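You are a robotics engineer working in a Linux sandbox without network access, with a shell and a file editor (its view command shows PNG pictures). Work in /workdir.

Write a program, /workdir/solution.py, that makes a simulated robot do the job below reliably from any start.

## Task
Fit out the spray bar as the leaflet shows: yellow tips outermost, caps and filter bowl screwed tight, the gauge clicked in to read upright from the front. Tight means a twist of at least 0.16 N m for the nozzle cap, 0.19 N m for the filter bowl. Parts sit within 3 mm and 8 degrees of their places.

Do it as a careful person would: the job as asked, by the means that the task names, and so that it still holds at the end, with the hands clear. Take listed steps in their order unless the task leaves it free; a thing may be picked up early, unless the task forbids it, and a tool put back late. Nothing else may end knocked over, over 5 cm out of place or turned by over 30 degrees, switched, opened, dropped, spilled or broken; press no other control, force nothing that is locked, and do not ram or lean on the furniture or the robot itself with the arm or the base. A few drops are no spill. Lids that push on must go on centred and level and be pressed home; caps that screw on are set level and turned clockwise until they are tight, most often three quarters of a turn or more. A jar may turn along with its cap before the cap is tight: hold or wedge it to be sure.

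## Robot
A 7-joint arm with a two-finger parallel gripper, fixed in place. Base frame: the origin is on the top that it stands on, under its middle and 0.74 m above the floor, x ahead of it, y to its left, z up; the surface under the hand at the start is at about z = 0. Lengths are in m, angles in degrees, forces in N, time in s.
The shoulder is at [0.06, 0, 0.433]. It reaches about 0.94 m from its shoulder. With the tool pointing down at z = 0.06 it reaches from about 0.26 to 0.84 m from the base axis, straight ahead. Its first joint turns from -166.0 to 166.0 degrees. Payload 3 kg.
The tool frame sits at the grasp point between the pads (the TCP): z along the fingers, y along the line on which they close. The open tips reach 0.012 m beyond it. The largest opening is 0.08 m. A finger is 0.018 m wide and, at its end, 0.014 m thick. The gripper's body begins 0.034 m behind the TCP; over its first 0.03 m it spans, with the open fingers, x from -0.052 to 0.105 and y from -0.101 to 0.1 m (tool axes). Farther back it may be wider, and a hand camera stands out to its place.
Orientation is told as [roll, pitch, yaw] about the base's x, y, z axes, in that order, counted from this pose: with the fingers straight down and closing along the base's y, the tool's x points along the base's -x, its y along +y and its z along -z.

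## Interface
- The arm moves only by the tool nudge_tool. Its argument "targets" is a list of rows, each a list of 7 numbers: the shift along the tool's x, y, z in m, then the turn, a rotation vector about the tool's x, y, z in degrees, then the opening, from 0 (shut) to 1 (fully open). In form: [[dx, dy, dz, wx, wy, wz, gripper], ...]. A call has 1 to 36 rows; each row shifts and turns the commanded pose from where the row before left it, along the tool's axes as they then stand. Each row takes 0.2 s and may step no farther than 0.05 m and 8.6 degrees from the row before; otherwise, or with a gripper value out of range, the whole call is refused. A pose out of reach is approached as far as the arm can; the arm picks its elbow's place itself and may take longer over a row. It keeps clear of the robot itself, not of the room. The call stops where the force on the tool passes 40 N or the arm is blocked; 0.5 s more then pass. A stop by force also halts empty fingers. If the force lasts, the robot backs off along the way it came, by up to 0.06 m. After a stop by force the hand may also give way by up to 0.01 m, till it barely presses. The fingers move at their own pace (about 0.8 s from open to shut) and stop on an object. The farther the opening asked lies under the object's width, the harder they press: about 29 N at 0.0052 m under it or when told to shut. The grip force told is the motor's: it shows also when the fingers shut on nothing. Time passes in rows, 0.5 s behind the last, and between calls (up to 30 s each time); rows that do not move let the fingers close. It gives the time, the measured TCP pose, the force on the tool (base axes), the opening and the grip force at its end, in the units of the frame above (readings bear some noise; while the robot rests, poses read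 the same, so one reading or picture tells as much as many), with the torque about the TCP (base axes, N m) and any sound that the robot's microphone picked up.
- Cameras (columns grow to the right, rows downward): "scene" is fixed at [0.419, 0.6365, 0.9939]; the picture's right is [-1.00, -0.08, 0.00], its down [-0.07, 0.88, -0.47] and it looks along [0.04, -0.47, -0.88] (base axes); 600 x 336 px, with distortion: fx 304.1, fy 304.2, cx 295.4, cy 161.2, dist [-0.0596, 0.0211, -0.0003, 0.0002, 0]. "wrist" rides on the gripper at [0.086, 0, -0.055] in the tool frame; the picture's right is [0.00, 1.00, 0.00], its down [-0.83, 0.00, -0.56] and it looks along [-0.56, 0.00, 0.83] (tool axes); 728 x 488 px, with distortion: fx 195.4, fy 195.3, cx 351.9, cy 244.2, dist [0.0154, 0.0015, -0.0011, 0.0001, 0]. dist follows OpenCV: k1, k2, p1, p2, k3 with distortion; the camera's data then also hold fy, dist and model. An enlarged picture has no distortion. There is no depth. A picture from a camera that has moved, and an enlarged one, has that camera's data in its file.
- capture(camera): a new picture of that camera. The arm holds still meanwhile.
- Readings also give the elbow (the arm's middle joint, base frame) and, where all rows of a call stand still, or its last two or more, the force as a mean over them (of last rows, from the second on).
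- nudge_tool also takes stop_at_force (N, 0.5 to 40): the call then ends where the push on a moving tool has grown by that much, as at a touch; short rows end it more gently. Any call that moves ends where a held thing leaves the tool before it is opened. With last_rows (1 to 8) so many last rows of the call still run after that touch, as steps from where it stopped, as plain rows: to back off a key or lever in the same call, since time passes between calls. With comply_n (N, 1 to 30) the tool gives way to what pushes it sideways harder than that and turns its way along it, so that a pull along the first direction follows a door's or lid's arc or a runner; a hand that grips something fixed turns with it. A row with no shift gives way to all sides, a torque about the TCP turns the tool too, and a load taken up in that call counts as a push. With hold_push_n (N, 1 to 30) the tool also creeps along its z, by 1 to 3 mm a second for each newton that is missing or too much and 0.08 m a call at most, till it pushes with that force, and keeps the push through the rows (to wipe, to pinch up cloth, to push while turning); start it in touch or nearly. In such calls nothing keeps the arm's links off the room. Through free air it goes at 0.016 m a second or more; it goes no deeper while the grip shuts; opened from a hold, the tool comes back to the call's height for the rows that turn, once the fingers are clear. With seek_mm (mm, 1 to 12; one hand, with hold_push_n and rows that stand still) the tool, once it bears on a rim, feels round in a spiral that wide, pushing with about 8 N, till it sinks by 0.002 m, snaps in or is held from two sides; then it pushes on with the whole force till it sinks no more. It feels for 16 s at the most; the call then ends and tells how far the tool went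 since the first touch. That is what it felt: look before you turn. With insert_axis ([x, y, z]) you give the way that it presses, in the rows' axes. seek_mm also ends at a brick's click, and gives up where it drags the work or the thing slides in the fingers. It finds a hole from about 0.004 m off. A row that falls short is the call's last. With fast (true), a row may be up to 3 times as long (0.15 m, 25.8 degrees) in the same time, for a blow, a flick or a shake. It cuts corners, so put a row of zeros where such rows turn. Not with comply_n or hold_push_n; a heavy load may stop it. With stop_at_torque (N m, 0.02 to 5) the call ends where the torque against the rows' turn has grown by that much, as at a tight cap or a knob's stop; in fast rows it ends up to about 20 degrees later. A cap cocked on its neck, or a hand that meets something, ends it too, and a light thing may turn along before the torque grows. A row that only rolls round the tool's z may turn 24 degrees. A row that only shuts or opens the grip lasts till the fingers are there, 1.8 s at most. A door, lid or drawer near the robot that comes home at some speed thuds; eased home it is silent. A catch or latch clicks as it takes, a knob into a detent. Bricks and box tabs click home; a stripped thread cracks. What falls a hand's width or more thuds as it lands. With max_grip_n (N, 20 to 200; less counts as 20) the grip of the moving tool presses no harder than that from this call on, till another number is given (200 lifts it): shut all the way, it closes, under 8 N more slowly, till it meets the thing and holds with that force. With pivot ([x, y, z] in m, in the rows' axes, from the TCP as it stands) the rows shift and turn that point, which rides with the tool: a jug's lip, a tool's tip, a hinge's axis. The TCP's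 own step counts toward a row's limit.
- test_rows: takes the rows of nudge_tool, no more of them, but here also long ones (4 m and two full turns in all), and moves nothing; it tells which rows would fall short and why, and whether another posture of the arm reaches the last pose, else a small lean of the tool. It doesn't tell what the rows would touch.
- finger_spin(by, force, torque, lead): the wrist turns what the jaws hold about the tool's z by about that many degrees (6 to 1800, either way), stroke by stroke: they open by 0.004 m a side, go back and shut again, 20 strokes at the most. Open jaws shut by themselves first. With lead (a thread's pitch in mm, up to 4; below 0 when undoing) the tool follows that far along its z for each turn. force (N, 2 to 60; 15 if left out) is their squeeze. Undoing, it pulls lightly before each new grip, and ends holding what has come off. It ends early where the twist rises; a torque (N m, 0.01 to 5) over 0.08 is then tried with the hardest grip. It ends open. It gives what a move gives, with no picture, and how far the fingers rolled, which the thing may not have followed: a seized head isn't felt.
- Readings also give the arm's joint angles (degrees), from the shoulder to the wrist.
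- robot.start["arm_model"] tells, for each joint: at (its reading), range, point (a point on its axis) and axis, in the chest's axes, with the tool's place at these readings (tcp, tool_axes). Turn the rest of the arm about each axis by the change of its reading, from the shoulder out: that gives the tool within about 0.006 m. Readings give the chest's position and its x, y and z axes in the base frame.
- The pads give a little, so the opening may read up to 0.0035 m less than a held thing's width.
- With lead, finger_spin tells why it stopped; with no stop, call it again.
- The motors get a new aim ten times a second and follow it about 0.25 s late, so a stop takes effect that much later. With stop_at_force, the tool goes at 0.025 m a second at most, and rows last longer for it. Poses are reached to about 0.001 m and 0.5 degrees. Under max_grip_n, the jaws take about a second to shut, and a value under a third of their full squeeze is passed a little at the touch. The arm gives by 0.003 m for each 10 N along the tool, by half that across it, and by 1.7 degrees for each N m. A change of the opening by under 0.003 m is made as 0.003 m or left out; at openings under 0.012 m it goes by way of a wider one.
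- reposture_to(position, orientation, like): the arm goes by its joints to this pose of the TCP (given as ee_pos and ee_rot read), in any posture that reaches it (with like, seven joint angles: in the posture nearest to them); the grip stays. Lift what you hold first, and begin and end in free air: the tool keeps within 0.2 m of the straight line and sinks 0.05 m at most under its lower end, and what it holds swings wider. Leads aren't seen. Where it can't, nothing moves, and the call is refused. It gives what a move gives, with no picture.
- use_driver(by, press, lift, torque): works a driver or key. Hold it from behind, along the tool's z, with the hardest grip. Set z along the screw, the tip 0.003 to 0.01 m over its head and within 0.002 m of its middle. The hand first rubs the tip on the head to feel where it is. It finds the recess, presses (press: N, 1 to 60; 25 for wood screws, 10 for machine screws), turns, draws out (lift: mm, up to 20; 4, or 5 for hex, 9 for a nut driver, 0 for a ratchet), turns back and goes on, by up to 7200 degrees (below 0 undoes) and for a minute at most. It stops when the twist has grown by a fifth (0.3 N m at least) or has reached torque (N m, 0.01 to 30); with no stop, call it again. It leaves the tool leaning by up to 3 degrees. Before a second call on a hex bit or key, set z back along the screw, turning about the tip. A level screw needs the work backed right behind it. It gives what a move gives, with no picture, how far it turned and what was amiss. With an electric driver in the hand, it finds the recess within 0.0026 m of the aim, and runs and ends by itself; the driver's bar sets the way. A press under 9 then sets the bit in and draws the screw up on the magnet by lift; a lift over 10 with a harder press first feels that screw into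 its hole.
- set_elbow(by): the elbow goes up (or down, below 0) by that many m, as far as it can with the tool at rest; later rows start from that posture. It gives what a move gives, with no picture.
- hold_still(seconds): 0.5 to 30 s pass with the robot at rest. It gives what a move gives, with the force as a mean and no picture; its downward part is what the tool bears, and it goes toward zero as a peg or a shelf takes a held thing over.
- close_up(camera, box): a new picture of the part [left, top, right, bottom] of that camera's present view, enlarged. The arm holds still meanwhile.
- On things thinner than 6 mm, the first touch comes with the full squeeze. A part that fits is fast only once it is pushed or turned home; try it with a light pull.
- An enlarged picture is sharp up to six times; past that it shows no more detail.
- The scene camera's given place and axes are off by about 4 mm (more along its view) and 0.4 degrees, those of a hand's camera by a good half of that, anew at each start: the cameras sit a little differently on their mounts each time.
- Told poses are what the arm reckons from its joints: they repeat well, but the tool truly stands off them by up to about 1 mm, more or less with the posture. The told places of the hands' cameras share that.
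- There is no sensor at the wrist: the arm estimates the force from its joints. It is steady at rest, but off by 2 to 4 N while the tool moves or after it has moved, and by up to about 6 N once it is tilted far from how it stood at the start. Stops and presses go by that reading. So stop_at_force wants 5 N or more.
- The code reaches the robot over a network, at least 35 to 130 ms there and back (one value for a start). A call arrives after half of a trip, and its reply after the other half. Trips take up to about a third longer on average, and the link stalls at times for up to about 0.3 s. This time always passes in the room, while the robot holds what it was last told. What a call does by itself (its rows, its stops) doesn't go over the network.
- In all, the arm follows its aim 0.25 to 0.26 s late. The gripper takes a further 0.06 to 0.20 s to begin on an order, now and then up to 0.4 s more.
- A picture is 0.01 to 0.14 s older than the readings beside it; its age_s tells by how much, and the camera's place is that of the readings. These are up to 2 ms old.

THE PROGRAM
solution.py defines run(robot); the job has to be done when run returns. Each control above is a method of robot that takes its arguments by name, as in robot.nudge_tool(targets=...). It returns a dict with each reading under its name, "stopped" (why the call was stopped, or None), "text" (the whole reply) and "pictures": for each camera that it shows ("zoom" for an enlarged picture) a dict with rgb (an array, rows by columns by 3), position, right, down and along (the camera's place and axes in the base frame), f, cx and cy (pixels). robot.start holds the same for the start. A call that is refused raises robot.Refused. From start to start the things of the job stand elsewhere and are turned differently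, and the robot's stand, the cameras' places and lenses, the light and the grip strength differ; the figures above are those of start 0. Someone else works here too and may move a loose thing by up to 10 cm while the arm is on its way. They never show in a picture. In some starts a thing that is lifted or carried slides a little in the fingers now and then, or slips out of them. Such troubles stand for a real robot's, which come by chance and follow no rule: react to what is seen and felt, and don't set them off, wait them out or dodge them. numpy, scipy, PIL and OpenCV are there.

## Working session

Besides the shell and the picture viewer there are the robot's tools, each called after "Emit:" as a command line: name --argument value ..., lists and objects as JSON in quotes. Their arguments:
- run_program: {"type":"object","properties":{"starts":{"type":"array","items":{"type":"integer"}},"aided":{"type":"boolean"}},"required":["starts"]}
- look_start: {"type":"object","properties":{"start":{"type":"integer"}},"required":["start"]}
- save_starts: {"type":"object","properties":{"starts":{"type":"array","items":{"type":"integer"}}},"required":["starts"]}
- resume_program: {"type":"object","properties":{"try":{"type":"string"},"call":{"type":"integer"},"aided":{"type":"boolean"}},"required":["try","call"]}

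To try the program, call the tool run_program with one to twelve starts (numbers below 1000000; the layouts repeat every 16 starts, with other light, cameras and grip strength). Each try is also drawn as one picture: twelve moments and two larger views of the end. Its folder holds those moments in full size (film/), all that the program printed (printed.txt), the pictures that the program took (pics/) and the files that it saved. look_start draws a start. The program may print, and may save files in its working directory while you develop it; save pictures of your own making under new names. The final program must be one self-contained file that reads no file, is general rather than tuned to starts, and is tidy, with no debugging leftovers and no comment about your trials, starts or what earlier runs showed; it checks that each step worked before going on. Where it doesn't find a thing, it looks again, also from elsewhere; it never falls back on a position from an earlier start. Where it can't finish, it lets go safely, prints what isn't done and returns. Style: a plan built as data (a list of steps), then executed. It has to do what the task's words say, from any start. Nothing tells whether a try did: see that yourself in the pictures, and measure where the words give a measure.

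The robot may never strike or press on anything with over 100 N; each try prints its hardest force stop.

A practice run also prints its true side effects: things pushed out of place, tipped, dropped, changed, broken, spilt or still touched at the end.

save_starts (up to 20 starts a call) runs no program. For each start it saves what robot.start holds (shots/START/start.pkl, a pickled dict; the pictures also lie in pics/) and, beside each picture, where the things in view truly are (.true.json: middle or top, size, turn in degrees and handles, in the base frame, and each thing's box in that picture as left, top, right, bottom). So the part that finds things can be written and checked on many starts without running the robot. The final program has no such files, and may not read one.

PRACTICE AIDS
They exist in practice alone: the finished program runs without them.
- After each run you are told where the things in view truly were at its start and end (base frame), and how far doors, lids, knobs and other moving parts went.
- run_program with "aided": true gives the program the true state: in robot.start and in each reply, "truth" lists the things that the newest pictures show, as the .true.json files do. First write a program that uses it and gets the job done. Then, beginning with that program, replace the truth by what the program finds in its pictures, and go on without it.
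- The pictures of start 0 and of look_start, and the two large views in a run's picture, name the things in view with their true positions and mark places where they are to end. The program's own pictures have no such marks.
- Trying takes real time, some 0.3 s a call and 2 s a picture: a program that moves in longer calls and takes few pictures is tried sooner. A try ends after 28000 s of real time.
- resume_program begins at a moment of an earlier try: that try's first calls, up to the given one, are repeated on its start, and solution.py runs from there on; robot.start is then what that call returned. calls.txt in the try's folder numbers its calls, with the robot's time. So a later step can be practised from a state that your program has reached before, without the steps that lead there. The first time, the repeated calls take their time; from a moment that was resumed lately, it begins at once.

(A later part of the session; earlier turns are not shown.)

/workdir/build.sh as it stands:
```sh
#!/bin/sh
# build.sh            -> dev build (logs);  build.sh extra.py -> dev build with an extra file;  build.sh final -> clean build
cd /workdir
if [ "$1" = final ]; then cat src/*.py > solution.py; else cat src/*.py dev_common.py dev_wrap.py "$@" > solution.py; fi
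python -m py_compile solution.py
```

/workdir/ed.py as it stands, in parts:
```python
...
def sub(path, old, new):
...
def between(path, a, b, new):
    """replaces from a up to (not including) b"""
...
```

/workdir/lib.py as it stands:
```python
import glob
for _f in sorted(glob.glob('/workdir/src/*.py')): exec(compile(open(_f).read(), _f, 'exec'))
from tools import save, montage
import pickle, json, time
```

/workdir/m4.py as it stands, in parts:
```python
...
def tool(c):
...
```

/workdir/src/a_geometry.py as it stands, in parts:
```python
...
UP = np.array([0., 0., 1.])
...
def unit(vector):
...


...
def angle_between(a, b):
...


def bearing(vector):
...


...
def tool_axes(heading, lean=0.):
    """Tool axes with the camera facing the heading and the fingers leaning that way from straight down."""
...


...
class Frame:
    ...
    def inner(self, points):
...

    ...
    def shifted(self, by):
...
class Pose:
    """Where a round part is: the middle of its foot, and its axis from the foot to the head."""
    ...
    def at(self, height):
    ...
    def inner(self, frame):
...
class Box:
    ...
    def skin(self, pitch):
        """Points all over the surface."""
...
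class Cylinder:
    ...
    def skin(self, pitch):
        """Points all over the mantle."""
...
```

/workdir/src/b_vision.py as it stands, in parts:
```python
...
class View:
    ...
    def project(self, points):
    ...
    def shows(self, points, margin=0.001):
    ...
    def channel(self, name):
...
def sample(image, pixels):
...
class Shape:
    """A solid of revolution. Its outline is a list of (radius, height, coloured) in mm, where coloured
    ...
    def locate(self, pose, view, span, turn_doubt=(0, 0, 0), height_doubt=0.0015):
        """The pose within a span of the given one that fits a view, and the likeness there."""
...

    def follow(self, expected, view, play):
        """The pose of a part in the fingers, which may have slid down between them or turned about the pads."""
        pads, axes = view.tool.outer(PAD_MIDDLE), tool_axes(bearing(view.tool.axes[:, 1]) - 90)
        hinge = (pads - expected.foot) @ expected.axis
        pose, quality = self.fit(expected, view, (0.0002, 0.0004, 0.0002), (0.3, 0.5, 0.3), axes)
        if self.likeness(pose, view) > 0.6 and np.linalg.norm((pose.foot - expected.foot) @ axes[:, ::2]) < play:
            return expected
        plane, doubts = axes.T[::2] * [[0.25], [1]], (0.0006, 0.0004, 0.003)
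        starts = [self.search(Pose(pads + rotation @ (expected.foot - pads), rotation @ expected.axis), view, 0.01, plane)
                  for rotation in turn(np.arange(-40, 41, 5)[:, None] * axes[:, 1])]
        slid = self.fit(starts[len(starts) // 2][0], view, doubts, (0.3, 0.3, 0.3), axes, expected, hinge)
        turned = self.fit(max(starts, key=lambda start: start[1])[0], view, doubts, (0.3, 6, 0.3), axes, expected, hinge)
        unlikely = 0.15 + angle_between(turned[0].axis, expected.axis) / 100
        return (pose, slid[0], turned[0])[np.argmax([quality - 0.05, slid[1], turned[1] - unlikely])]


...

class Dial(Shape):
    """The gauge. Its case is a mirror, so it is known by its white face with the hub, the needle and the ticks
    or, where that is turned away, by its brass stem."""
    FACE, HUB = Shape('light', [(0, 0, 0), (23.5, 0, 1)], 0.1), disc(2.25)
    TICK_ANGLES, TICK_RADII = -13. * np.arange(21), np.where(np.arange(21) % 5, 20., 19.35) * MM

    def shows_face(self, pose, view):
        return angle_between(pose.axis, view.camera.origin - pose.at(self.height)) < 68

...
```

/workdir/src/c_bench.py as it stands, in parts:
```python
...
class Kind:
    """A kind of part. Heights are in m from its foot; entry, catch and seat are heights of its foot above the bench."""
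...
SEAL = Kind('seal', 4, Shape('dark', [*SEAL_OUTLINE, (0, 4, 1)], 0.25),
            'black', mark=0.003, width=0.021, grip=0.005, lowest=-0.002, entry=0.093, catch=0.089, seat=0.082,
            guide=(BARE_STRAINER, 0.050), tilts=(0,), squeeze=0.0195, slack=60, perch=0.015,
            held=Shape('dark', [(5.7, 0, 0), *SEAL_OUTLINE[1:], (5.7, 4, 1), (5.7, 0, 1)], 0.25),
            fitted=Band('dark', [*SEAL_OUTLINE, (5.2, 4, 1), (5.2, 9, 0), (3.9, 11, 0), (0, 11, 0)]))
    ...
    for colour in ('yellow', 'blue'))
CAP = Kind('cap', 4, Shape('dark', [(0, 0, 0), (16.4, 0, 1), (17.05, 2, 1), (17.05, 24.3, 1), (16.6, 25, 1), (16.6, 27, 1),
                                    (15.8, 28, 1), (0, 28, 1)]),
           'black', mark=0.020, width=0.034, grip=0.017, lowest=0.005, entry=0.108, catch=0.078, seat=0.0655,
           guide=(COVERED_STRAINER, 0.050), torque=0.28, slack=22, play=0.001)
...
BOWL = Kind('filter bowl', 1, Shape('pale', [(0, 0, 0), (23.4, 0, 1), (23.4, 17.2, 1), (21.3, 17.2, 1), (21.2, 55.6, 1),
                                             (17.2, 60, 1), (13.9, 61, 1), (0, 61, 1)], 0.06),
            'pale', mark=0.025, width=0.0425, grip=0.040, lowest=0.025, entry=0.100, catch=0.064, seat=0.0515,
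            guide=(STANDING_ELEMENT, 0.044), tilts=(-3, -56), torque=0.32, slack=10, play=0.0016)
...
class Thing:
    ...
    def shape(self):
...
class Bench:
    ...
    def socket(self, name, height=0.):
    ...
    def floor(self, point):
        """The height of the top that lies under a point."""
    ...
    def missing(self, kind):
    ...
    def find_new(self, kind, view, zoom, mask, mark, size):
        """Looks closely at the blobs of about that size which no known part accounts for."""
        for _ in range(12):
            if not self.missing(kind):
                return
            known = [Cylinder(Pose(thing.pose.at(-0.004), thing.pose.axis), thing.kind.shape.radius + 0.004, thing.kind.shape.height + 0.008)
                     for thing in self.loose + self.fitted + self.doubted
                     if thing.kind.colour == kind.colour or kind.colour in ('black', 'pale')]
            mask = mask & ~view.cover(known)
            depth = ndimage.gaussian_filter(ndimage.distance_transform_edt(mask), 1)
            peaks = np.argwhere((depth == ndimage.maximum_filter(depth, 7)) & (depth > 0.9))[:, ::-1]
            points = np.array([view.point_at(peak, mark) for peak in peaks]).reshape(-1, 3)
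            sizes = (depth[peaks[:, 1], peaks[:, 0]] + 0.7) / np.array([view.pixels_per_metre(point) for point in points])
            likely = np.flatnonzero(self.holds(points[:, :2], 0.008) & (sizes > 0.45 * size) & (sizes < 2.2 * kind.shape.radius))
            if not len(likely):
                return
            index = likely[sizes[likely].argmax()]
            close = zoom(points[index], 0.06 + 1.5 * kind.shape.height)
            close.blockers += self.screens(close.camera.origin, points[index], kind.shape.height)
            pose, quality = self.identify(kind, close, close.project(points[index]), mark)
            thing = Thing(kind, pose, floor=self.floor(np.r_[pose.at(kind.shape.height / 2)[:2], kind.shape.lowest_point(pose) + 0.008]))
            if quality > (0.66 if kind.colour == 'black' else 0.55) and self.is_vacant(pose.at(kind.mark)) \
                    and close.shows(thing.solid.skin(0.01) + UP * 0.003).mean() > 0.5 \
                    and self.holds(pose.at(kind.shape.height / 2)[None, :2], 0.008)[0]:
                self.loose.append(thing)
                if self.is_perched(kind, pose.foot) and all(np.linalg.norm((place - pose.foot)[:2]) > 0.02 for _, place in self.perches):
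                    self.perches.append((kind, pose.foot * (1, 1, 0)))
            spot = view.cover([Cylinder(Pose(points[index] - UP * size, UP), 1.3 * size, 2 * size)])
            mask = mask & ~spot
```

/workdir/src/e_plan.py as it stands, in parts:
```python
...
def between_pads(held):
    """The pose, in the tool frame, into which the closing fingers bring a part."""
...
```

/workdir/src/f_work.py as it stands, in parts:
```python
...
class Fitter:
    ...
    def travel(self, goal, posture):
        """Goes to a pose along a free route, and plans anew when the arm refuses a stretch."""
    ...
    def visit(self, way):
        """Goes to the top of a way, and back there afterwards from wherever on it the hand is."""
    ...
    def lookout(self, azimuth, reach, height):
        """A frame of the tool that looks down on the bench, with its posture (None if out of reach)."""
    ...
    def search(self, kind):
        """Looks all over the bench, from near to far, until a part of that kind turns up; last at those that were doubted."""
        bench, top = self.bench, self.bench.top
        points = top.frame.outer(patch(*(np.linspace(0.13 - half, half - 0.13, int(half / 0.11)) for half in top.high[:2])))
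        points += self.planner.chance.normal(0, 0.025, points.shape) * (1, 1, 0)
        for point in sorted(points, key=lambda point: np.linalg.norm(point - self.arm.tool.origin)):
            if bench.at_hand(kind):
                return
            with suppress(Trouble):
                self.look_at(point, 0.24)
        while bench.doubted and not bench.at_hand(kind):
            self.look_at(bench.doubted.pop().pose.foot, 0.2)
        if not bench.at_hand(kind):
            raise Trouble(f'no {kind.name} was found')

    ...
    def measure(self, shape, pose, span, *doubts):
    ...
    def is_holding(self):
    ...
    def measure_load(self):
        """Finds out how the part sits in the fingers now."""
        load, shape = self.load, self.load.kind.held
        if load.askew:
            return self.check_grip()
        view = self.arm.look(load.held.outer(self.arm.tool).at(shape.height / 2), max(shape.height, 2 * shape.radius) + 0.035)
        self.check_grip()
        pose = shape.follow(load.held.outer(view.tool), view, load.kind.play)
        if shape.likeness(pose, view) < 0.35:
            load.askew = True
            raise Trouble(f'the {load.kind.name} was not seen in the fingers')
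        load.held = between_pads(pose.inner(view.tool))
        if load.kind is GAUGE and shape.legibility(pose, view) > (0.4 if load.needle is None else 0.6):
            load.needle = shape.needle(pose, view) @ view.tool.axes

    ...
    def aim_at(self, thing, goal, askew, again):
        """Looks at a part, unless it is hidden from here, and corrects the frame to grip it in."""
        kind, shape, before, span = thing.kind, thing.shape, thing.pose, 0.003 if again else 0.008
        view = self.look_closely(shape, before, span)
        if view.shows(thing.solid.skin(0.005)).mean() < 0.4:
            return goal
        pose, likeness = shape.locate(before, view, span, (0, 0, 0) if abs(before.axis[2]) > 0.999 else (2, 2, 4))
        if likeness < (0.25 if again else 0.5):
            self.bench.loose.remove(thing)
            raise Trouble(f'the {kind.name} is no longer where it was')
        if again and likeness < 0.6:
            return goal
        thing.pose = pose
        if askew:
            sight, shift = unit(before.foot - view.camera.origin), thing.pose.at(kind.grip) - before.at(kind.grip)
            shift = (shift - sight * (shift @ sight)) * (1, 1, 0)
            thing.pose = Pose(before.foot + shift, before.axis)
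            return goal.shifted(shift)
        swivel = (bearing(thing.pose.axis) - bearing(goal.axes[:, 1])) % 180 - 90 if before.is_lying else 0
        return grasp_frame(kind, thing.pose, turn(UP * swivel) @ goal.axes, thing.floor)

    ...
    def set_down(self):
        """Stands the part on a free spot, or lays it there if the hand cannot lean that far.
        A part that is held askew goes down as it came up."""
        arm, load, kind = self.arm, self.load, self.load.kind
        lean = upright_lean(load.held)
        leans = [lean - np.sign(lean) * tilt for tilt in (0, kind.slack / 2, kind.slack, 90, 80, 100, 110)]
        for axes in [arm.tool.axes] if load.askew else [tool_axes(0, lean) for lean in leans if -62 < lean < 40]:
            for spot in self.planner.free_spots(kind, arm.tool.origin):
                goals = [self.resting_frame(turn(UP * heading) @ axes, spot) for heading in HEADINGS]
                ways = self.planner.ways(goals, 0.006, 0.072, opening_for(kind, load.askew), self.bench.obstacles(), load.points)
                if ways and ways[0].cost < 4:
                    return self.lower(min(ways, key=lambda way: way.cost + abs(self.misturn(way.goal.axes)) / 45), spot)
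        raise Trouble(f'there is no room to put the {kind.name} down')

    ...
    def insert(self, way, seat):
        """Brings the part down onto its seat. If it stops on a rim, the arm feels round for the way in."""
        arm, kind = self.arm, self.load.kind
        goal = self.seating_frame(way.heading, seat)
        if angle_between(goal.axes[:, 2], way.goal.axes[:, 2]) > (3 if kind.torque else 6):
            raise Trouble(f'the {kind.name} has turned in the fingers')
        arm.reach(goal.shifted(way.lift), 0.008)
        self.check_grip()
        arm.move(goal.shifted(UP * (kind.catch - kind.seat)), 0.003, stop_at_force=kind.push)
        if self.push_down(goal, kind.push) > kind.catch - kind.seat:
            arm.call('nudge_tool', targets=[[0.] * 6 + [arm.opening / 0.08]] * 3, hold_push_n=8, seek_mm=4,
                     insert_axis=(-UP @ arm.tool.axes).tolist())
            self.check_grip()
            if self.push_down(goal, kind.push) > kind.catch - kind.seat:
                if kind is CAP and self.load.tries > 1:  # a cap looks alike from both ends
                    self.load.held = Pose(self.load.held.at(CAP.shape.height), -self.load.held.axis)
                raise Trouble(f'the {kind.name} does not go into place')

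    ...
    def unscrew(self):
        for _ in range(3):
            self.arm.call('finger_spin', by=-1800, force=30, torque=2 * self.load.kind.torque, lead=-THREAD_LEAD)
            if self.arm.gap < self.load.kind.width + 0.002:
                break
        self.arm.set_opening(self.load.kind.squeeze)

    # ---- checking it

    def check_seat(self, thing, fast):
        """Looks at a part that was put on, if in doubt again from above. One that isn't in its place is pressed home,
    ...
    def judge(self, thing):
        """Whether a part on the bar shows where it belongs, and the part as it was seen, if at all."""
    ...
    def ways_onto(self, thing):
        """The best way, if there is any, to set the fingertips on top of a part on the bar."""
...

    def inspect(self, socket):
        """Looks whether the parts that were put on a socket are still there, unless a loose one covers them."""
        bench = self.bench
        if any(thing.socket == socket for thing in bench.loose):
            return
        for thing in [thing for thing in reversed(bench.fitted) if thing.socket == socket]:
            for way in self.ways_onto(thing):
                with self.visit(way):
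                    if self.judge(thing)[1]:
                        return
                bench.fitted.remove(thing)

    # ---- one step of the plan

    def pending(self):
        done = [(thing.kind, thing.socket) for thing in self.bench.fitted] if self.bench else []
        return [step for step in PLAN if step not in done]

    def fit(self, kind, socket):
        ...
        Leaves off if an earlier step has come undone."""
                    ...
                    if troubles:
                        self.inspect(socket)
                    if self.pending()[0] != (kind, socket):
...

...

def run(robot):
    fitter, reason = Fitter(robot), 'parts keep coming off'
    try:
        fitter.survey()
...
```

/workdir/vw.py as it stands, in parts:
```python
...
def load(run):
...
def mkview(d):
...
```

View /workdir/v/a.png

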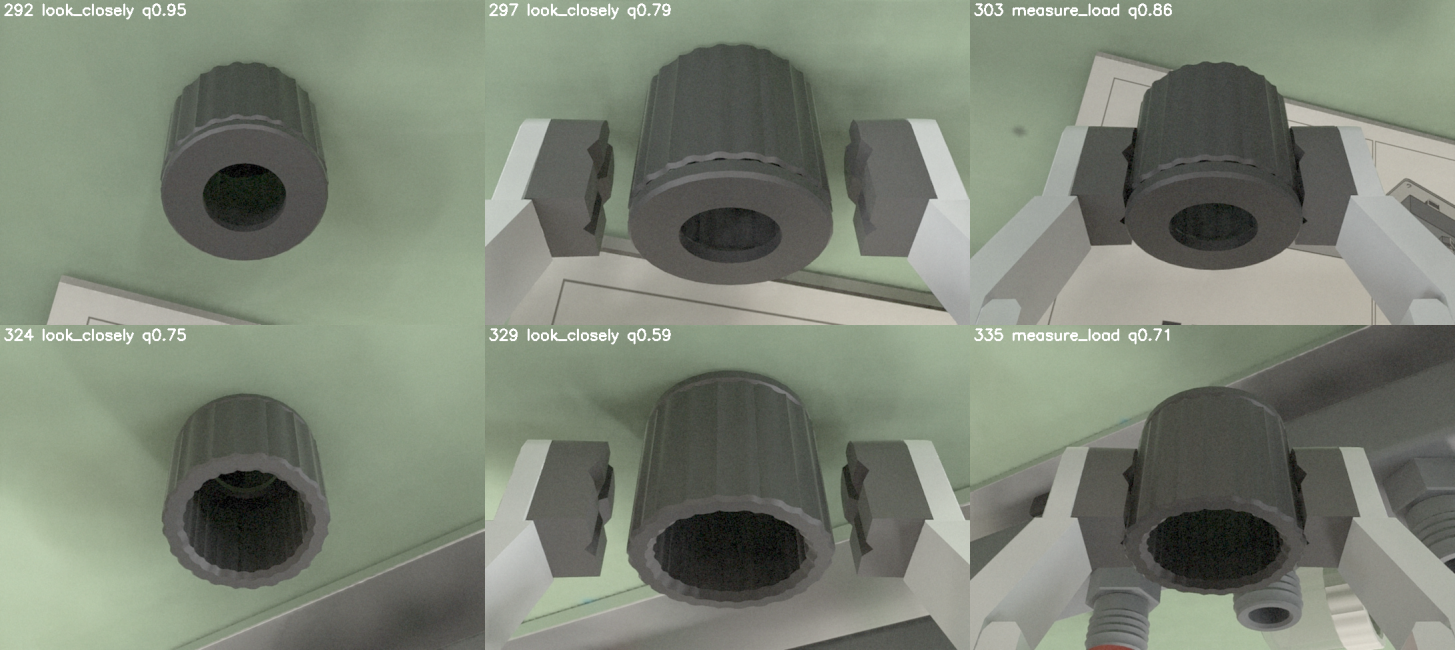

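```bash
cd /workdir && cp -r src src_bak9 && cat > capdir.py <<'E'
from vw import *
import glob
rows=[]
for run in sorted(glob.glob('runs/04[2-5]_*')):
    try: D=load(run)
    except Exception as e: continue
    V={d['call']:d for d in D if 'pic' in d}
    best={}
    for f in D:
        if 'fit' in f and abs(f['shape'][1][:,0].max()-17.05)<.01 and f['fit'] in V:
            if f['fit'] not in best or f['q']>=best[f['fit']]['q']: best[f['fit']]=f
    for c,f in best.items():
        if f['q']<.5: continue
        v=mkview(V[c]); pose=Pose(**f['pose']); H=.028
        head=pose.axis@(v.camera.origin-pose.at(H/2))>0
        end=Pose(pose.at(H*head),pose.axis)
        cos=pose.axis@unit(v.camera.origin-end.foot)*(1 if head else -1)
        P=[Cylinder(end,r,0).skin(1) for r in (.0055,.0108,.0152)]
        a,b,c3=(sample(v.channel('light'),v.project(p)) for p in P)
        ok=np.all([v.shows(p) for p in P],0)
        if ok.sum()<8: continue
        m=np.median((np.abs(b-a)-np.abs(c3-b))[ok])
        L=V[c]['truth']; L=L.get('things',[]) if isinstance(L,dict) else L
        L=[t for t in L if 'centre' in t and np.linalg.norm(t['centre']-pose.at(H/2))<.012]
        rows.append((run[5:],c,V[c]['name'],round(f['q'],2),bool(head),round(cos,2),round(float(m),2),round(pose.axis[2],2),round(pose.foot[2]*1e3),[(t['name'][-8:],t.get('tilt')) for t in L][:1]))
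print(len(rows))
import collections
print(sorted(collections.Counter(round(r[6],1) for r in rows).items()))
for r in rows:
    if r[6]<.25 or not r[4] or r[7]<.9: print(r)
E
python capdir.py | cut -c1-170 | head -120
```

```text
630
[(-0.8, 2), (-0.7, 3), (-0.6, 2), (-0.5, 4), (-0.4, 4), (-0.2, 2), (-0.1, 12), (0.0, 85), (0.1, 13), (0.2, 6), (0.3, 27), (0.4, 35), (0.5, 40), (0.6, 58), (0.7, 51), (0.8
('042_start101', 38, 'find_new', 0.51, True, np.float64(-0.0), 0.01, np.float64(0.0), 17, [])
('042_start101', 642, 'look_closely', 0.54, True, np.float64(0.75), 0.16, np.float64(1.0), 66, [('strainer', 0)])
('042_start105', 32, 'find_new', 0.51, True, np.float64(-0.0), -0.01, np.float64(-0.0), 17, [])
('042_start96', 38, 'find_new', 0.53, True, np.float64(-0.0), 0.0, np.float64(-0.0), 17, [])
('042_start96', 602, 'look_closely', 0.68, True, np.float64(0.76), 0.24, np.float64(1.0), 66, [('strainer', 0)])
('042_start97', 28, 'find_new', 0.56, False, np.float64(0.0), -0.0, np.float64(0.0), 17, [])
('042_start98', 30, 'find_new', 0.54, False, np.float64(0.0), 0.0, np.float64(-0.0), 17, [])
('042_start99', 36, 'find_new', 0.55, True, np.float64(0.0), -0.0, np.float64(-0.0), 17, [])
('043_start102', 30, 'find_new', 0.52, False, np.float64(-0.0), 0.01, np.float64(-0.0), 17, [])
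('043_start102', 108, 'find_new', 0.81, False, np.float64(0.96), 1.08, np.float64(-1.0), 28, [('zzle cap', 0)])
('043_start103', 36, 'find_new', 0.53, False, np.float64(0.0), -0.0, np.float64(0.0), 17, [])
('043_start104', 712, 'measure_load', 0.9, True, np.float64(0.08), 0.17, np.float64(1.0), 72, [])
('043_start107', 36, 'find_new', 0.52, True, np.float64(0.0), -0.01, np.float64(-0.0), 17, [])
('043_start108', 38, 'find_new', 0.52, True, np.float64(-0.0), -0.01, np.float64(0.0), 17, [])
('043_start108', 599, 'look_closely', 0.69, True, np.float64(0.78), 0.17, np.float64(1.0), 66, [('strainer', 0)])
('043_start109', 30, 'find_new', 0.54, True, np.float64(0.0), -0.0, np.float64(-0.0), 17, [])
('043_start110', 38, 'find_new', 0.55, False, np.float64(0.0), -0.01, np.float64(0.0), 17, [])
('044_start113', 36, 'find_new', 0.52, False, np.float64(-0.0), -0.0, np.float64(-0.0), 17, [])
('044_start114', 36, 'find_new', 0.54, True, np.float64(-0.0), -0.01, np.float64(-0.0), 17, [])
('044_start116', 32, 'find_new', 0.57, False, np.float64(0.0), 0.0, np.float64(0.01), 17, [])
('045_start117', 38, 'find_new', 0.53, False, np.float64(-0.0), 0.01, np.float64(-0.0), 17, [])
('045_start117', 461, 'find_new', 0.65, True, np.float64(0.1), 0.01, np.float64(-0.04), 18, [])
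('045_start117', 598, 'find_new', 0.6, True, np.float64(0.0), -0.01, np.float64(-0.0), 17, [])
('045_start117', 656, 'find_new', 0.58, True, np.float64(-0.0), -0.01, np.float64(0.0), 17, [])
('045_start117', 744, 'find_new', 0.88, False, np.float64(0.48), -0.03, np.float64(-0.15), 23, [])
('045_start117', 762, 'find_new', 0.66, False, np.float64(0.55), 0.01, np.float64(-0.1), 23, [])
('045_start117', 830, 'find_new', 0.98, False, np.float64(-0.02), -0.01, np.float64(-0.01), 21, [])
('045_start117', 884, 'find_new', 0.54, False, np.float64(0.42), 0.01, np.float64(-0.03), 22, [])
('045_start117', 897, 'find_new', 0.6, False, np.float64(0.37), -0.0, np.float64(0.05), 21, [])
('045_start117', 907, 'find_new', 0.9, True, np.float64(0.82), 0.13, np.float64(1.0), 4, [])
('045_start117', 923, 'find_new', 0.75, False, np.float64(0.48), -0.0, np.float64(-0.21), 24, [])
('045_start117', 967, 'find_new', 0.6, False, np.float64(-0.0), 0.01, np.float64(-0.01), 17, [])
('045_start117', 1026, 'find_new', 0.55, False, np.float64(0.42), -0.0, np.float64(-0.03), 22, [])
('045_start117', 1039, 'find_new', 0.61, False, np.float64(0.38), 0.02, np.float64(0.04), 21, [])
('045_start117', 1095, 'find_new', 0.92, True, np.float64(0.54), 0.03, np.float64(1.0), 5, [])
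('045_start117', 1113, 'find_new', 0.53, True, np.float64(0.87), 0.09, np.float64(1.0), 2, [])
('045_start117', 1156, 'find_new', 0.57, False, np.float64(0.42), -0.01, np.float64(-0.03), 22, [])
('045_start117', 1165, 'find_new', 0.62, False, np.float64(0.43), -0.01, np.float64(-0.08), 22, [])
('045_start117', 1183, 'find_new', 0.79, True, np.float64(0.9), 0.09, np.float64(1.0), 5, [])
('045_start117', 1229, 'find_new', 0.9, True, np.float64(0.54), -0.16, np.float64(1.0), 4, [])
('045_start117', 1241, 'find_new', 0.52, True, np.float64(0.84), -0.04, np.float64(1.0), 2, [])
('045_start117', 1255, 'find_new', 0.95, True, np.float64(0.55), 0.03, np.float64(1.0), 4, [])
('045_start117', 1286, 'find_new', 0.57, False, np.float64(0.36), 0.01, np.float64(0.11), 20, [])
('045_start117', 1295, 'find_new', 0.61, False, np.float64(0.43), -0.03, np.float64(-0.07), 22, [])
('045_start117', 1307, 'find_new', 0.71, False, np.float64(0.46), -0.02, np.float64(-0.1), 23, [])
('045_start117', 1317, 'find_new', 0.8, False, np.float64(0.47), 0.02, np.float64(-0.24), 24, [])
('045_start117', 1373, 'find_new', 0.52, False, np.float64(0.17), 0.05, np.float64(0.02), 17, [])
('045_start117', 1416, 'find_new', 0.58, False, np.float64(0.42), 0.01, np.float64(-0.04), 22, [])
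('045_start117', 1425, 'find_new', 0.62, False, np.float64(0.43), -0.01, np.float64(-0.08), 22, [])
('045_start117', 1447, 'find_new', 0.55, False, np.float64(0.46), -0.02, np.float64(-0.09), 22, [])
('045_start117', 1492, 'find_new', 0.89, False, np.float64(0.76), 0.01, np.float64(0.06), 20, [])
('045_start117', 1504, 'find_new', 0.57, False, np.float64(0.22), -0.09, np.float64(-0.06), 18, [])
('045_start117', 1543, 'find_new', 0.57, False, np.float64(0.42), -0.0, np.float64(-0.03), 22, [])
('045_start117', 1552, 'find_new', 0.61, False, np.float64(0.42), -0.02, np.float64(-0.07), 22, [])
('045_start117', 1572, 'find_new', 0.79, False, np.float64(0.5), 0.0, np.float64(-0.22), 24, [])
('045_start117', 1620, 'find_new', 0.51, True, np.float64(0.18), 0.16, np.float64(0.01), 17, [])
('045_start117', 1662, 'find_new', 0.57, False, np.float64(0.42), -0.0, np.float64(-0.04), 22, [])
('045_start117', 1854, 'find_new', 0.55, False, np.float64(0.57), 0.01, np.float64(-1.0), 28, [])
('045_start117', 1897, 'find_new', 0.93, True, np.float64(0.92), 0.1, np.float64(1.0), 4, [])
('045_start117', 1931, 'find_new', 0.54, True, np.float64(0.86), 0.08, np.float64(1.0), 1, [])
('045_start117', 1968, 'find_new', 0.52, True, np.float64(0.1), 0.12, np.float64(-0.03), 18, [])
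('045_start117', 1996, 'find_new', 0.6, False, np.float64(0.57), 0.01, np.float64(0.0), 61, [])
('045_start117', 2002, 'find_new', 0.7, False, np.float64(0.39), 0.3, np.float64(0.06), 17, [])
('045_start117', 2018, 'find_new', 0.72, False, np.float64(0.47), 0.0, np.float64(-0.21), 24, [])
('045_start117', 2046, 'find_new', 0.55, True, np.float64(0.83), -0.04, np.float64(1.0), 2, [])
('045_start117', 2085, 'find_new', 0.58, True, np.float64(0.71), 0.0, np.float64(-0.01), 17, [])
('045_start117', 2105, 'find_new', 0.75, False, np.float64(0.49), 0.01, np.float64(-0.12), 23, [])
('045_start117', 2113, 'find_new', 1.0, True, np.float64(0.54), -0.09, np.float64(1.0), 5, [])
('045_start117', 2151, 'find_new', 0.74, False, np.float64(0.52), -0.01, np.float64(-0.15), 23, [])
('045_start117', 2165, 'find_new', 0.54, True, np.float64(0.87), 0.06, np.float64(1.0), 2, [])
('045_start117', 2235, 'find_new', 0.5, False, np.float64(0.57), -0.04, np.float64(-1.0), 28, [])
('045_start117', 2237, 'find_new', 0.75, True, np.float64(0.67), -0.0, np.float64(0.09), 20, [])
('045_start117', 2249, 'find_new', 0.57, False, np.float64(0.43), -0.02, np.float64(-0.02), 22, [])
('045_start117', 2277, 'find_new', 0.52, False, np.float64(0.03), 0.01, np.float64(-0.03), 18, [])
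('045_start117', 2295, 'find_new', 0.54, True, np.float64(0.83), -0.05, np.float64(1.0), 2, [])
('045_start117', 2307, 'find_new', 0.62, True, np.float64(0.58), -0.09, np.float64(1.0), 0, [])
('045_start117', 2344, 'find_new', 0.6, True, np.float64(0.71), -0.05, np.float64(-0.05), 18, [])
('045_start117', 2364, 'find_new', 0.72, False, np.float64(0.47), 0.01, np.float64(-0.08), 22, [])
('045_start117', 2378, 'find_new', 0.81, True, np.float64(0.72), 0.03, np.float64(0.16), 19, [])
('045_start117', 2416, 'find_new', 0.78, False, np.float64(0.55), -0.01, np.float64(-0.19), 24, [])
('045_start117', 2470, 'find_new', 0.56, True, np.float64(0.7), 0.0, np.float64(-0.03), 17, [])
('045_start117', 2494, 'find_new', 0.52, False, np.float64(0.57), -0.0, np.float64(-1.0), 28, [])
('045_start117', 2496, 'find_new', 0.88, False, np.float64(0.73), 0.02, np.float64(0.12), 20, [])
('045_start117', 2518, 'find_new', 0.77, False, np.float64(0.5), -0.01, np.float64(-0.2), 24, [])
('045_start117', 2556, 'find_new', 0.56, True, np.float64(0.83), -0.03, np.float64(1.0), 2, [])
('045_start117', 2564, 'find_new', 0.93, True, np.float64(0.58), 0.13, np.float64(1.0), 0, [])
('045_start117', 2596, 'find_new', 0.72, True, np.float64(0.66), -0.0, np.float64(-0.06), 18, [])
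('045_start117', 2640, 'find_new', 1.0, True, np.float64(0.94), 0.12, np.float64(1.0), 4, [])
('045_start117', 2684, 'find_new', 0.57, True, np.float64(0.86), 0.06, np.float64(1.0), 1, [])
('045_start117', 2718, 'find_new', 0.54, False, np.float64(0.14), 0.02, np.float64(0.0), 17, [])
('045_start117', 2756, 'find_new', 0.57, False, np.float64(0.57), -0.03, np.float64(-0.01), 61, [])
('045_start117', 2770, 'find_new', 0.55, True, np.float64(0.0), -0.01, np.float64(-0.0), 17, [])
('045_start117', 2828, 'find_new', 0.61, False, np.float64(0.0), 0.0, np.float64(-0.0), 17, [])
('045_start117', 3019, 'find_new', 0.83, True, np.float64(0.62), 0.01, np.float64(0.04), 21, [])
('045_start118', 38, 'find_new', 0.54, True, np.float64(0.0), 0.01, np.float64(0.0), 17, [])
('045_start118', 457, 'find_new', 0.6, False, np.float64(0.15), 0.05, np.float64(-0.01), 21, [])
('045_start118', 477, 'find_new', 0.62, True, np.float64(0.96), 0.0, np.float64(-0.1), 62, [])
('045_start118', 479, 'find_new', 0.54, True, np.float64(0.95), 0.04, np.float64(-0.05), 21, [])
('045_start118', 616, 'find_new', 0.59, False, np.float64(0.1), -0.0, np.float64(-1.0), 30, [])
('045_start118', 651, 'find_new', 0.96, True, np.float64(-0.04), -0.02, np.float64(-0.0), 16, [('zzle cap', 90)])
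('045_start119', 34, 'find_new', 0.53, False, np.float64(-0.0), 0.0, np.float64(0.01), 17, [])
('045_start119', 428, 'find_new', 0.8, False, np.float64(0.96), 1.42, np.float64(-1.0), 28, [('zzle cap', 0)])
('045_start120', 36, 'find_new', 0.54, False, np.float64(-0.0), -0.0, np.float64(0.0), 17, [])
('045_start120', 367, 'find_new', 0.99, True, np.float64(0.24), 0.44, np.float64(-0.03), 18, [('zzle cap', 90)])
('045_start120', 379, 'look_closely', 0.9, True, np.float64(0.36), 0.53, np.float64(-0.02), 17, [('zzle cap', 90)])
('045_start120', 384, 'look_closely', 0.88, True, np.float64(0.61), 0.05, np.float64(-0.0), 18, [('zzle cap', 90)])
('045_start120', 405, 'look_closely', 0.77, False, np.float64(-0.04), -0.14, np.float64(0.01), 16, [('zzle cap', 90)])
('045_start120', 410, 'look_closely', 0.82, False, np.float64(-0.06), -0.01, np.float64(0.01), 15, [('zzle cap', 90)])
('045_start120', 416, 'measure_load', 0.84, False, np.float64(-0.06), -0.1, np.float64(0.01), 81, [('zzle cap', 90)])
('045_start120', 420, 'measure_load', 0.77, False, np.float64(-0.06), -0.07, np.float64(0.98), 75, [('zzle cap', 12)])
('045_start120', 752, 'find_new', 0.69, False, np.float64(0.04), -0.0, np.float64(-0.0), 17, [])
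('045_start120', 754, 'find_new', 0.96, False, np.float64(0.35), -0.47, np.float64(0.01), 17, [('zzle cap', 90)])
('045_start120', 764, 'look_closely', 0.93, False, np.float64(0.34), -0.36, np.float64(0.01), 17, [('zzle cap', 90)])
('045_start120', 769, 'look_closely', 0.94, False, np.float64(0.56), -0.22, np.float64(0.01), 17, [('zzle cap', 90)])
('045_start120', 775, 'measure_load', 0.85, False, np.float64(0.56), -0.14, np.float64(0.01), 81, [('zzle cap', 90)])
('045_start120', 779, 'measure_load', 0.84, False, np.float64(0.55), -0.51, np.float64(0.01), 90, [('zzle cap', 90)])
('045_start120', 796, 'look_closely', 0.76, False, np.float64(-0.0), -0.02, np.float64(0.01), 16, [('zzle cap', 90)])
('045_start120', 801, 'look_closely', 0.79, False, np.float64(0.0), -0.14, np.float64(0.01), 17, [('zzle cap', 90)])
```

```bash
cd /workdir && sed -i '/^print(len(rows))/,$d' capdir.py && cat >> capdir.py <<'E'
pickle.dump(rows,open('caprows.pkl','wb'))
for r in rows:
    if r[9] and r[9][0][0]=='zzle cap' and r[5]>.25 and (r[6]<.3): print(*r)
print('ghosts', sorted(round(float(r[6]),2) for r in rows if r[2]=='find_new' and not r[9] and r[3]>.66 and r[5]>.3))
E
python capdir.py | cut -c1-600 | head -50; python vw.py runs/045_start117 2113 2640 1492 2496 830 3019 -g
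```

```text
042_start105 659 look_closely 0.61 True 0.95 0.27 1.0 0 [('zzle cap', 0)]
043_start102 666 look_closely 1.0 True 1.0 0.29 1.0 0 [('zzle cap', 0)]
045_start120 384 look_closely 0.88 True 0.61 0.05 -0.0 18 [('zzle cap', 90)]
045_start120 754 find_new 0.96 False 0.35 -0.47 0.01 17 [('zzle cap', 90)]
045_start120 764 look_closely 0.93 False 0.34 -0.36 0.01 17 [('zzle cap', 90)]
045_start120 769 look_closely 0.94 False 0.56 -0.22 0.01 17 [('zzle cap', 90)]
045_start120 775 measure_load 0.85 False 0.56 -0.14 0.01 81 [('zzle cap', 90)]
045_start120 779 measure_load 0.84 False 0.55 -0.51 0.01 90 [('zzle cap', 90)]
045_start122 314 find_new 0.94 True 0.9 -0.41 1.0 1 [('zzle cap', 180)]
045_start122 324 look_closely 0.75 True 0.8 -0.79 1.0 1 [('zzle cap', 180)]
045_start122 329 look_closely 0.59 True 0.46 -0.7 1.0 0 [('zzle cap', 180)]
045_start122 335 measure_load 0.71 True 0.46 -0.63 1.0 71 [('zzle cap', 180)]
045_start122 339 measure_load 1.0 True 0.45 -0.4 1.0 124 [('zzle cap', 180)]
045_start122 353 measure_load 0.94 True 0.46 -0.72 1.0 124 [('zzle cap', 180)]
045_start125 764 find_new 0.96 True 0.9 -0.48 1.0 1 [('zzle cap', 180)]
045_start125 782 look_closely 0.61 True 0.8 -0.74 1.0 0 [('zzle cap', 180)]
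045_start125 787 look_closely 0.63 True 0.48 -0.55 1.0 0 [('zzle cap', 180)]
045_start125 794 measure_load 0.81 True 0.46 -0.44 1.0 72 [('zzle cap', 180)]
045_start125 798 measure_load 0.95 True 0.46 -0.47 1.0 124 [('zzle cap', 180)]
045_start125 812 measure_load 0.96 True 0.46 -0.75 1.0 124 [('zzle cap', 180)]
ghosts [-0.16, -0.09, -0.03, -0.02, -0.01, -0.01, -0.01, -0.0, 0.0, 0.0, -0.0, -0.0, 0.01, 0.01, 0.01, 0.01, 0.02, 0.02, 0.03, 0.03, 0.03, 0.09, 0.1, 0.12, 0.13, 0.13, 0.3, 1.22, 1.22, 1.23, 1.26, 1.3, 1.31, 1.33, 1.35, 1.36, 1.37, 1.38, 1.42, 1.44, 1.44, 1.46, 1.47, 1.98]
```

View /workdir/v/a.png

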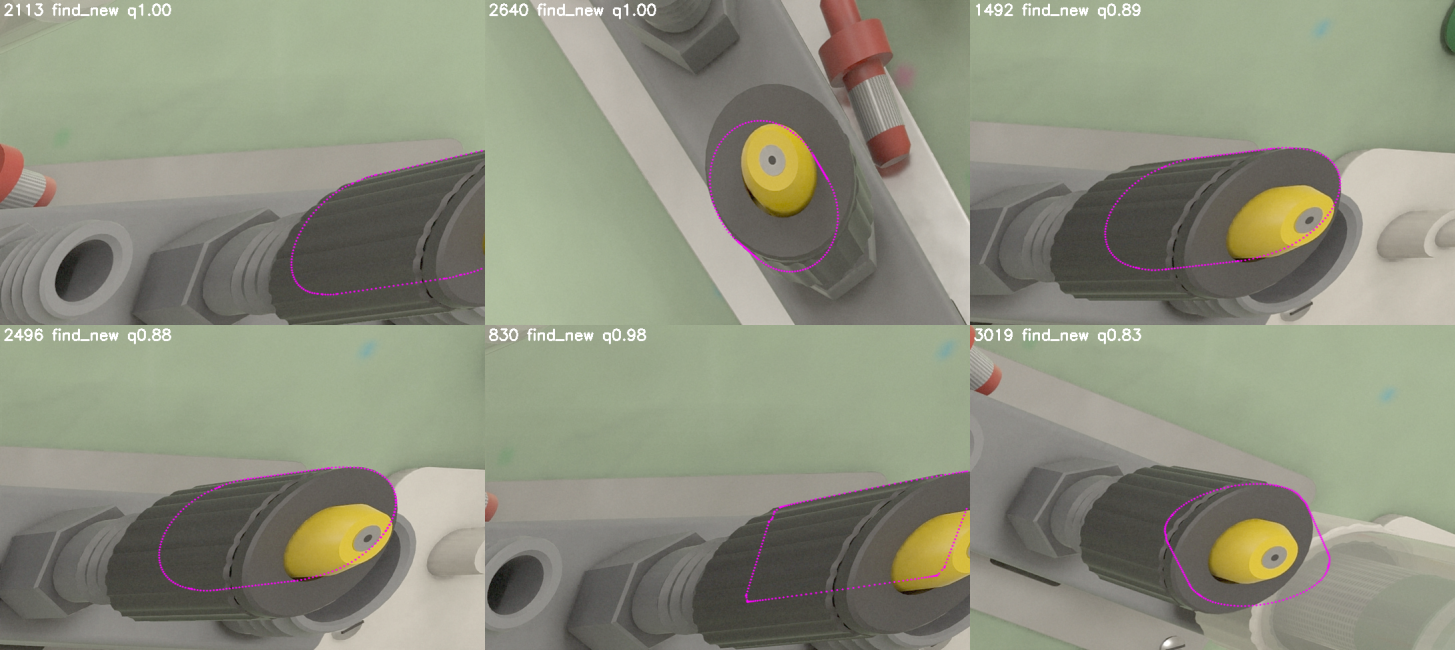

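```bash
cd /workdir && cat > onsock.py <<'E'
from vw import *
import glob,collections
out=collections.defaultdict(list)
for run in sorted(glob.glob('runs/04[23]_*')):
    D=load(run); V={d['call']:d for d in D if 'pic' in d}; seen=set()
    for f in D:
        if 'fit' not in f or f['fit'] not in V or f['fit'] in seen or V[f['fit']]['name']!='look_closely': continue
        r=round(f['shape'][1][:,0].max(),2); ch=f['shape'][0]; z=f['start']['foot'][2]
        if ch in('yellow','blue') and r==10.5 and abs(z-.086)<.001: kind,lab=CAP,'bare tip'
        elif r==17.05 and abs(z-.0655)<.001: kind,lab=CAP,'cap on'
        elif ch=='green' and abs(z-.044)<.001 and V[f['fit']]['gap']<.04: kind,lab=BOWL,'bare element'
        elif ch=='pale' and abs(z-.0515)<.001: kind,lab=BOWL,'bowl on'
        else: continue
        seen.add(f['fit']); v=mkview(V[f['fit']])
        res=[kind.shape.locate(Pose(np.r_[f['start']['foot'][:2],h],UP),v,.003,(3,3,0),.004) for h in np.arange(kind.seat,kind.entry,.012)]
        p,l=max(res,key=lambda x:x[1])
        out[lab].append((round(l,2),round(p.foot[2]*1e3)))
for k,x in out.items(): print(k,len(x),sorted(x)[:8],'...',sorted(x)[-8:])
E
python onsock.py
```

```text
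bare tip 64 [(0.02, 102), (0.04, 89), (0.04, 101), (0.07, 101), (0.1, 65), (0.12, 89), (0.13, 65), (0.13, 65)] ... [(0.2, 89), (0.2, 91), (0.22, 88), (0.23, 101), (0.25, 102), (0.27, 101), (0.32, 103), (0.33, 89)]
cap on 64 [(0.78, 66), (0.79, 65), (0.79, 65), (0.79, 66), (0.81, 66), (0.82, 65), (0.82, 66), (0.82, 66)] ... [(0.89, 66), (0.9, 66), (0.9, 66), (0.9, 66), (0.91, 66), (0.91, 66), (0.91, 66), (0.91, 67)]
bare element 16 [(0.12, 87), (0.13, 86), (0.14, 64), (0.14, 101), (0.15, 62), (0.15, 75), (0.16, 100), (0.17, 63)] ... [(0.17, 63), (0.17, 63), (0.17, 64), (0.18, 64), (0.19, 88), (0.19, 100), (0.2, 64), (0.21, 51)]
bowl on 16 [(0.84, 52), (0.86, 53), (0.87, 53), (0.88, 53), (0.88, 53), (0.88, 53), (0.89, 53), (0.89, 53)] ... [(0.89, 53), (0.9, 53), (0.9, 53), (0.9, 53), (0.91, 53), (0.91, 53), (0.91, 53), (0.97, 53)]
```

```bash
cd /workdir && cat > e1.py <<'E'
from ed import *
sub(B,'''    def follow(self, expected, view, play):''','''    def righted(self, pose, view):
        """The pose with foot and head the right way round, for shapes whose contour doesn't tell."""
        return pose

    def follow(self, expected, view, play):''')
sub(B,'''class Dial(Shape):''','''class Sleeve(Shape):
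    """The cap. Its contour is alike from both ends, but its head has a narrow hole and its foot a wide bore."""
    RINGS = (0.0055, 0.0108, 0.0152)

    def righted(self, pose, view):
        head_on = pose.axis @ (view.camera.origin - pose.at(self.height / 2)) > 0
        end = Pose(pose.at(self.height * head_on), pose.axis * (1 if head_on else -1))
        rings = np.array([Cylinder(end, radius, 0).skin(1) for radius in self.RINGS])
        if angle_between(end.axis, view.camera.origin - end.foot) > 72 or view.shows(rings).mean() < 0.7:
            return pose
        hole, bore = np.abs(np.diff(sample(view.channel('light'), view.project(rings)), axis=0))
        doubt = np.median(bore - hole if head_on else hole - bore)
        return Pose(pose.at(self.height), -pose.axis) if doubt > 0.2 else pose


class Dial(Shape):''')
sub(C,'''CAP = Kind('cap', 4, Shape('dark', [(0, 0, 0), (16.4, 0, 1), (17.05, 2, 1), (17.05, 24.3, 1), (16.6, 25, 1), (16.6, 27, 1),
                                    (15.8, 28, 1), (0, 28, 1)]),''','''CAP = Kind('cap', 4, Sleeve('dark', [(0, 0, 0), (16.4, 0, 1), (17.05, 2, 1), (17.05, 24.3, 1), (16.6, 25, 1), (16.6, 27, 1),
                                     (15.8, 28, 1), (0, 28, 1)]),''')
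sub(C,'''            thing = Thing(kind, pose, floor=self.floor(''','''            pose = kind.shape.righted(pose, close)
            thing = Thing(kind, pose, floor=self.floor(''')
sub(F,'''        load.held = between_pads(pose.inner(view.tool))''','''        load.held = between_pads(shape.righted(pose, view).inner(view.tool))''')
sub(F,'''        thing.pose = pose
        if askew:
            sight, shift = unit(before.foot - view.camera.origin), thing.pose.at(kind.grip) - before.at(kind.grip)
            shift = (shift - sight * (shift @ sight)) * (1, 1, 0)
            thing.pose = Pose(before.foot + shift, before.axis)
            return goal.shifted(shift)
''','''        if askew:
            sight, shift = unit(before.foot - view.camera.origin), pose.at(kind.grip) - before.at(kind.grip)
            shift = (shift - sight * (shift @ sight)) * (1, 1, 0)
            thing.pose = Pose(before.foot + shift, before.axis)
            return goal.shifted(shift)
        thing.pose = shape.righted(pose, view)
''')
sub(F,'''                if kind is CAP and self.load.tries > 1:  # a cap looks alike from both ends
                    self.load.held = Pose(self.load.held.at(CAP.shape.height), -self.load.held.axis)
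''','')
sub(F,'''        A part that is held askew goes down as it came up."""''','''        Failing that, or if it is held askew, it goes down as it came up."""''')
sub(F,'''        for axes in [arm.tool.axes] if load.askew else [tool_axes(0, lean) for lean in leans if -62 < lean < 40]:''',
'''        for axes in [*(tool_axes(0, lean) for lean in leans if -62 < lean < 40 and not load.askew), arm.tool.axes]:''')
between(F,'''    def inspect(self, socket):''','''    # ---- one step of the plan''','''    def inspect(self, kind, socket):
        """Looks whether a lost part has landed on its socket, or else whether the parts that were put on there are gone."""
        bench = self.bench
        if any(thing.socket == socket for thing in bench.loose):
            return
        for way in self.ways_onto(Thing(kind, bench.socket(socket, kind.catch))):
            with self.visit(way):
                for height in np.arange(kind.seat, kind.entry, 0.012) if bench.missing(kind) else []:
                    pose, likeness = self.measure(kind.fitted, bench.socket(socket, height), 0.003, (3, 3, 0), 0.004)
                    if likeness > (0.6 if kind.torque else 0.8):
                        (bench.fitted if kind is SEAL else bench.loose).append(Thing(kind, pose, socket))
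                        return
                for thing in [thing for thing in reversed(bench.fitted) if thing.socket == socket]:
                    guide, height = thing.kind.guide
                    if self.judge(thing)[1] or self.measure(guide, bench.socket(socket, height), 0.003)[1] < 0.6:
                        return
                    bench.fitted.remove(thing)

''')
sub(F,'self.inspect(socket)','self.inspect(kind, socket)')
between(F,'''        with suppress(Trouble):
            if self.load and self.is_holding():
                self.set_down()''','''

def run(robot):''','''        for _ in range(3):
            with suppress(Trouble):
                if self.load and self.is_holding():
                    self.set_down()
                self.load = None
                if self.planner:
                    self.travel(*self.lookout(bearing(self.arm.tool.origin), 0.36, 0.36))
                return
''')
E
cat ed.py; python e1.py && ./build.sh && grep -n "def inspect" -A24 src/f_work.py | tail -8; tail -28 src/f_work.py | head -18; cat lib.py | head
```

```text
A,B,C,D,E,F=[f'/workdir/src/{x}.py' for x in 'a_geometry b_vision c_bench d_arm e_plan f_work'.split()]
W='/workdir/dev_wrap.py'
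def sub(path, old, new):
    s=open(path).read(); assert s.count(old)==1, (path, old, s.count(old))
    open(path,'w').write(s.replace(old,new))
def between(path, a, b, new):
    """replaces from a up to (not including) b"""
    s=open(path).read(); assert s.count(a)==1, (a, s.count(a)); i=s.index(a); j=s.index(b,i+1) if b else len(s)
    open(path,'w').write(s[:i]+new+s[j:])
531-
532-    # ---- one step of the plan
533-
534-    def pending(self):
535-        done = [(thing.kind, thing.socket) for thing in self.bench.fitted] if self.bench else []
536-        return [step for step in PLAN if step not in done]
537-
538-    def fit(self, kind, socket):
        if not self.load:
            with suppress(Trouble):
                self.look_at(self.arm.tool.origin, 0.22)

    def retire(self):
        """Puts down whatever the hand still holds and takes the hand up, clear of the bench."""
        for _ in range(3):
            with suppress(Trouble):
                if self.load and self.is_holding():
                    self.set_down()
                self.load = None
                if self.planner:
                    self.travel(*self.lookout(bearing(self.arm.tool.origin), 0.36, 0.36))
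                return


def run(robot):
    fitter, reason = Fitter(robot), 'parts keep coming off'
import glob
for _f in sorted(glob.glob('/workdir/src/*.py')): exec(compile(open(_f).read(), _f, 'exec'))
from tools import save, montage
import pickle, json, time
```

```bash
cd /workdir && ./tr.sh runs/045_start117 | cut -c1-220 | head -40; grep -n "no way" runs/045_start117/printed.txt | head -5; ls runs/045_start117
```

```text
== 045_start117 FAILED blue tip port 3 the hand has no way to the blue tip
  strainer port 1: 116 TEST carry; 134 take hand met something on its way to strainer x3; 185 sd
  yellow tip port 1: 284 TEST carry; 310 sd; 360 put yellow tip does not go into place
  cap port 1: 398 TEST carry
  strainer port 1: 444 TEST carry; 484 sd x3; 540 put strainer does not go into place x2; 545 measure_load strainer was not seen in fingers x2; 577 take strainer is no longer where it was x2; 701 DROP repos; 707 press_ho
  strainer port 3: 1682 TEST carry; 1713 DROP repos; 1713 put arm did not arrive 
  blue tip port 3: 1807 TEST carry; 1814 press_home; 1819 put blue tip is not in its place; 1847 choose hand has no way to blue tip x8; 2718 FAILED blue tip hand has no way to blue tip
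  filter element neck: 2737 TEST lift
  filter bowl neck: 2851 TEST carry; 2891 sd; 2923 DROP nudge; 2926 measure_load filter bowl slipped out of fingers
  gauge coupler: 3004 TEST carry; 3045 sd x4; 3103 DROP repos; 3103 lower arm did not arrive 
1:FAILED strainer port 1 the hand has no way to the strainer
2:FAILED blue tip port 3 the hand has no way to the blue tip
bench.pkl
calls.txt
film
film.png
log.txt
pics
printed.txt
solution.py
views.pkl
```

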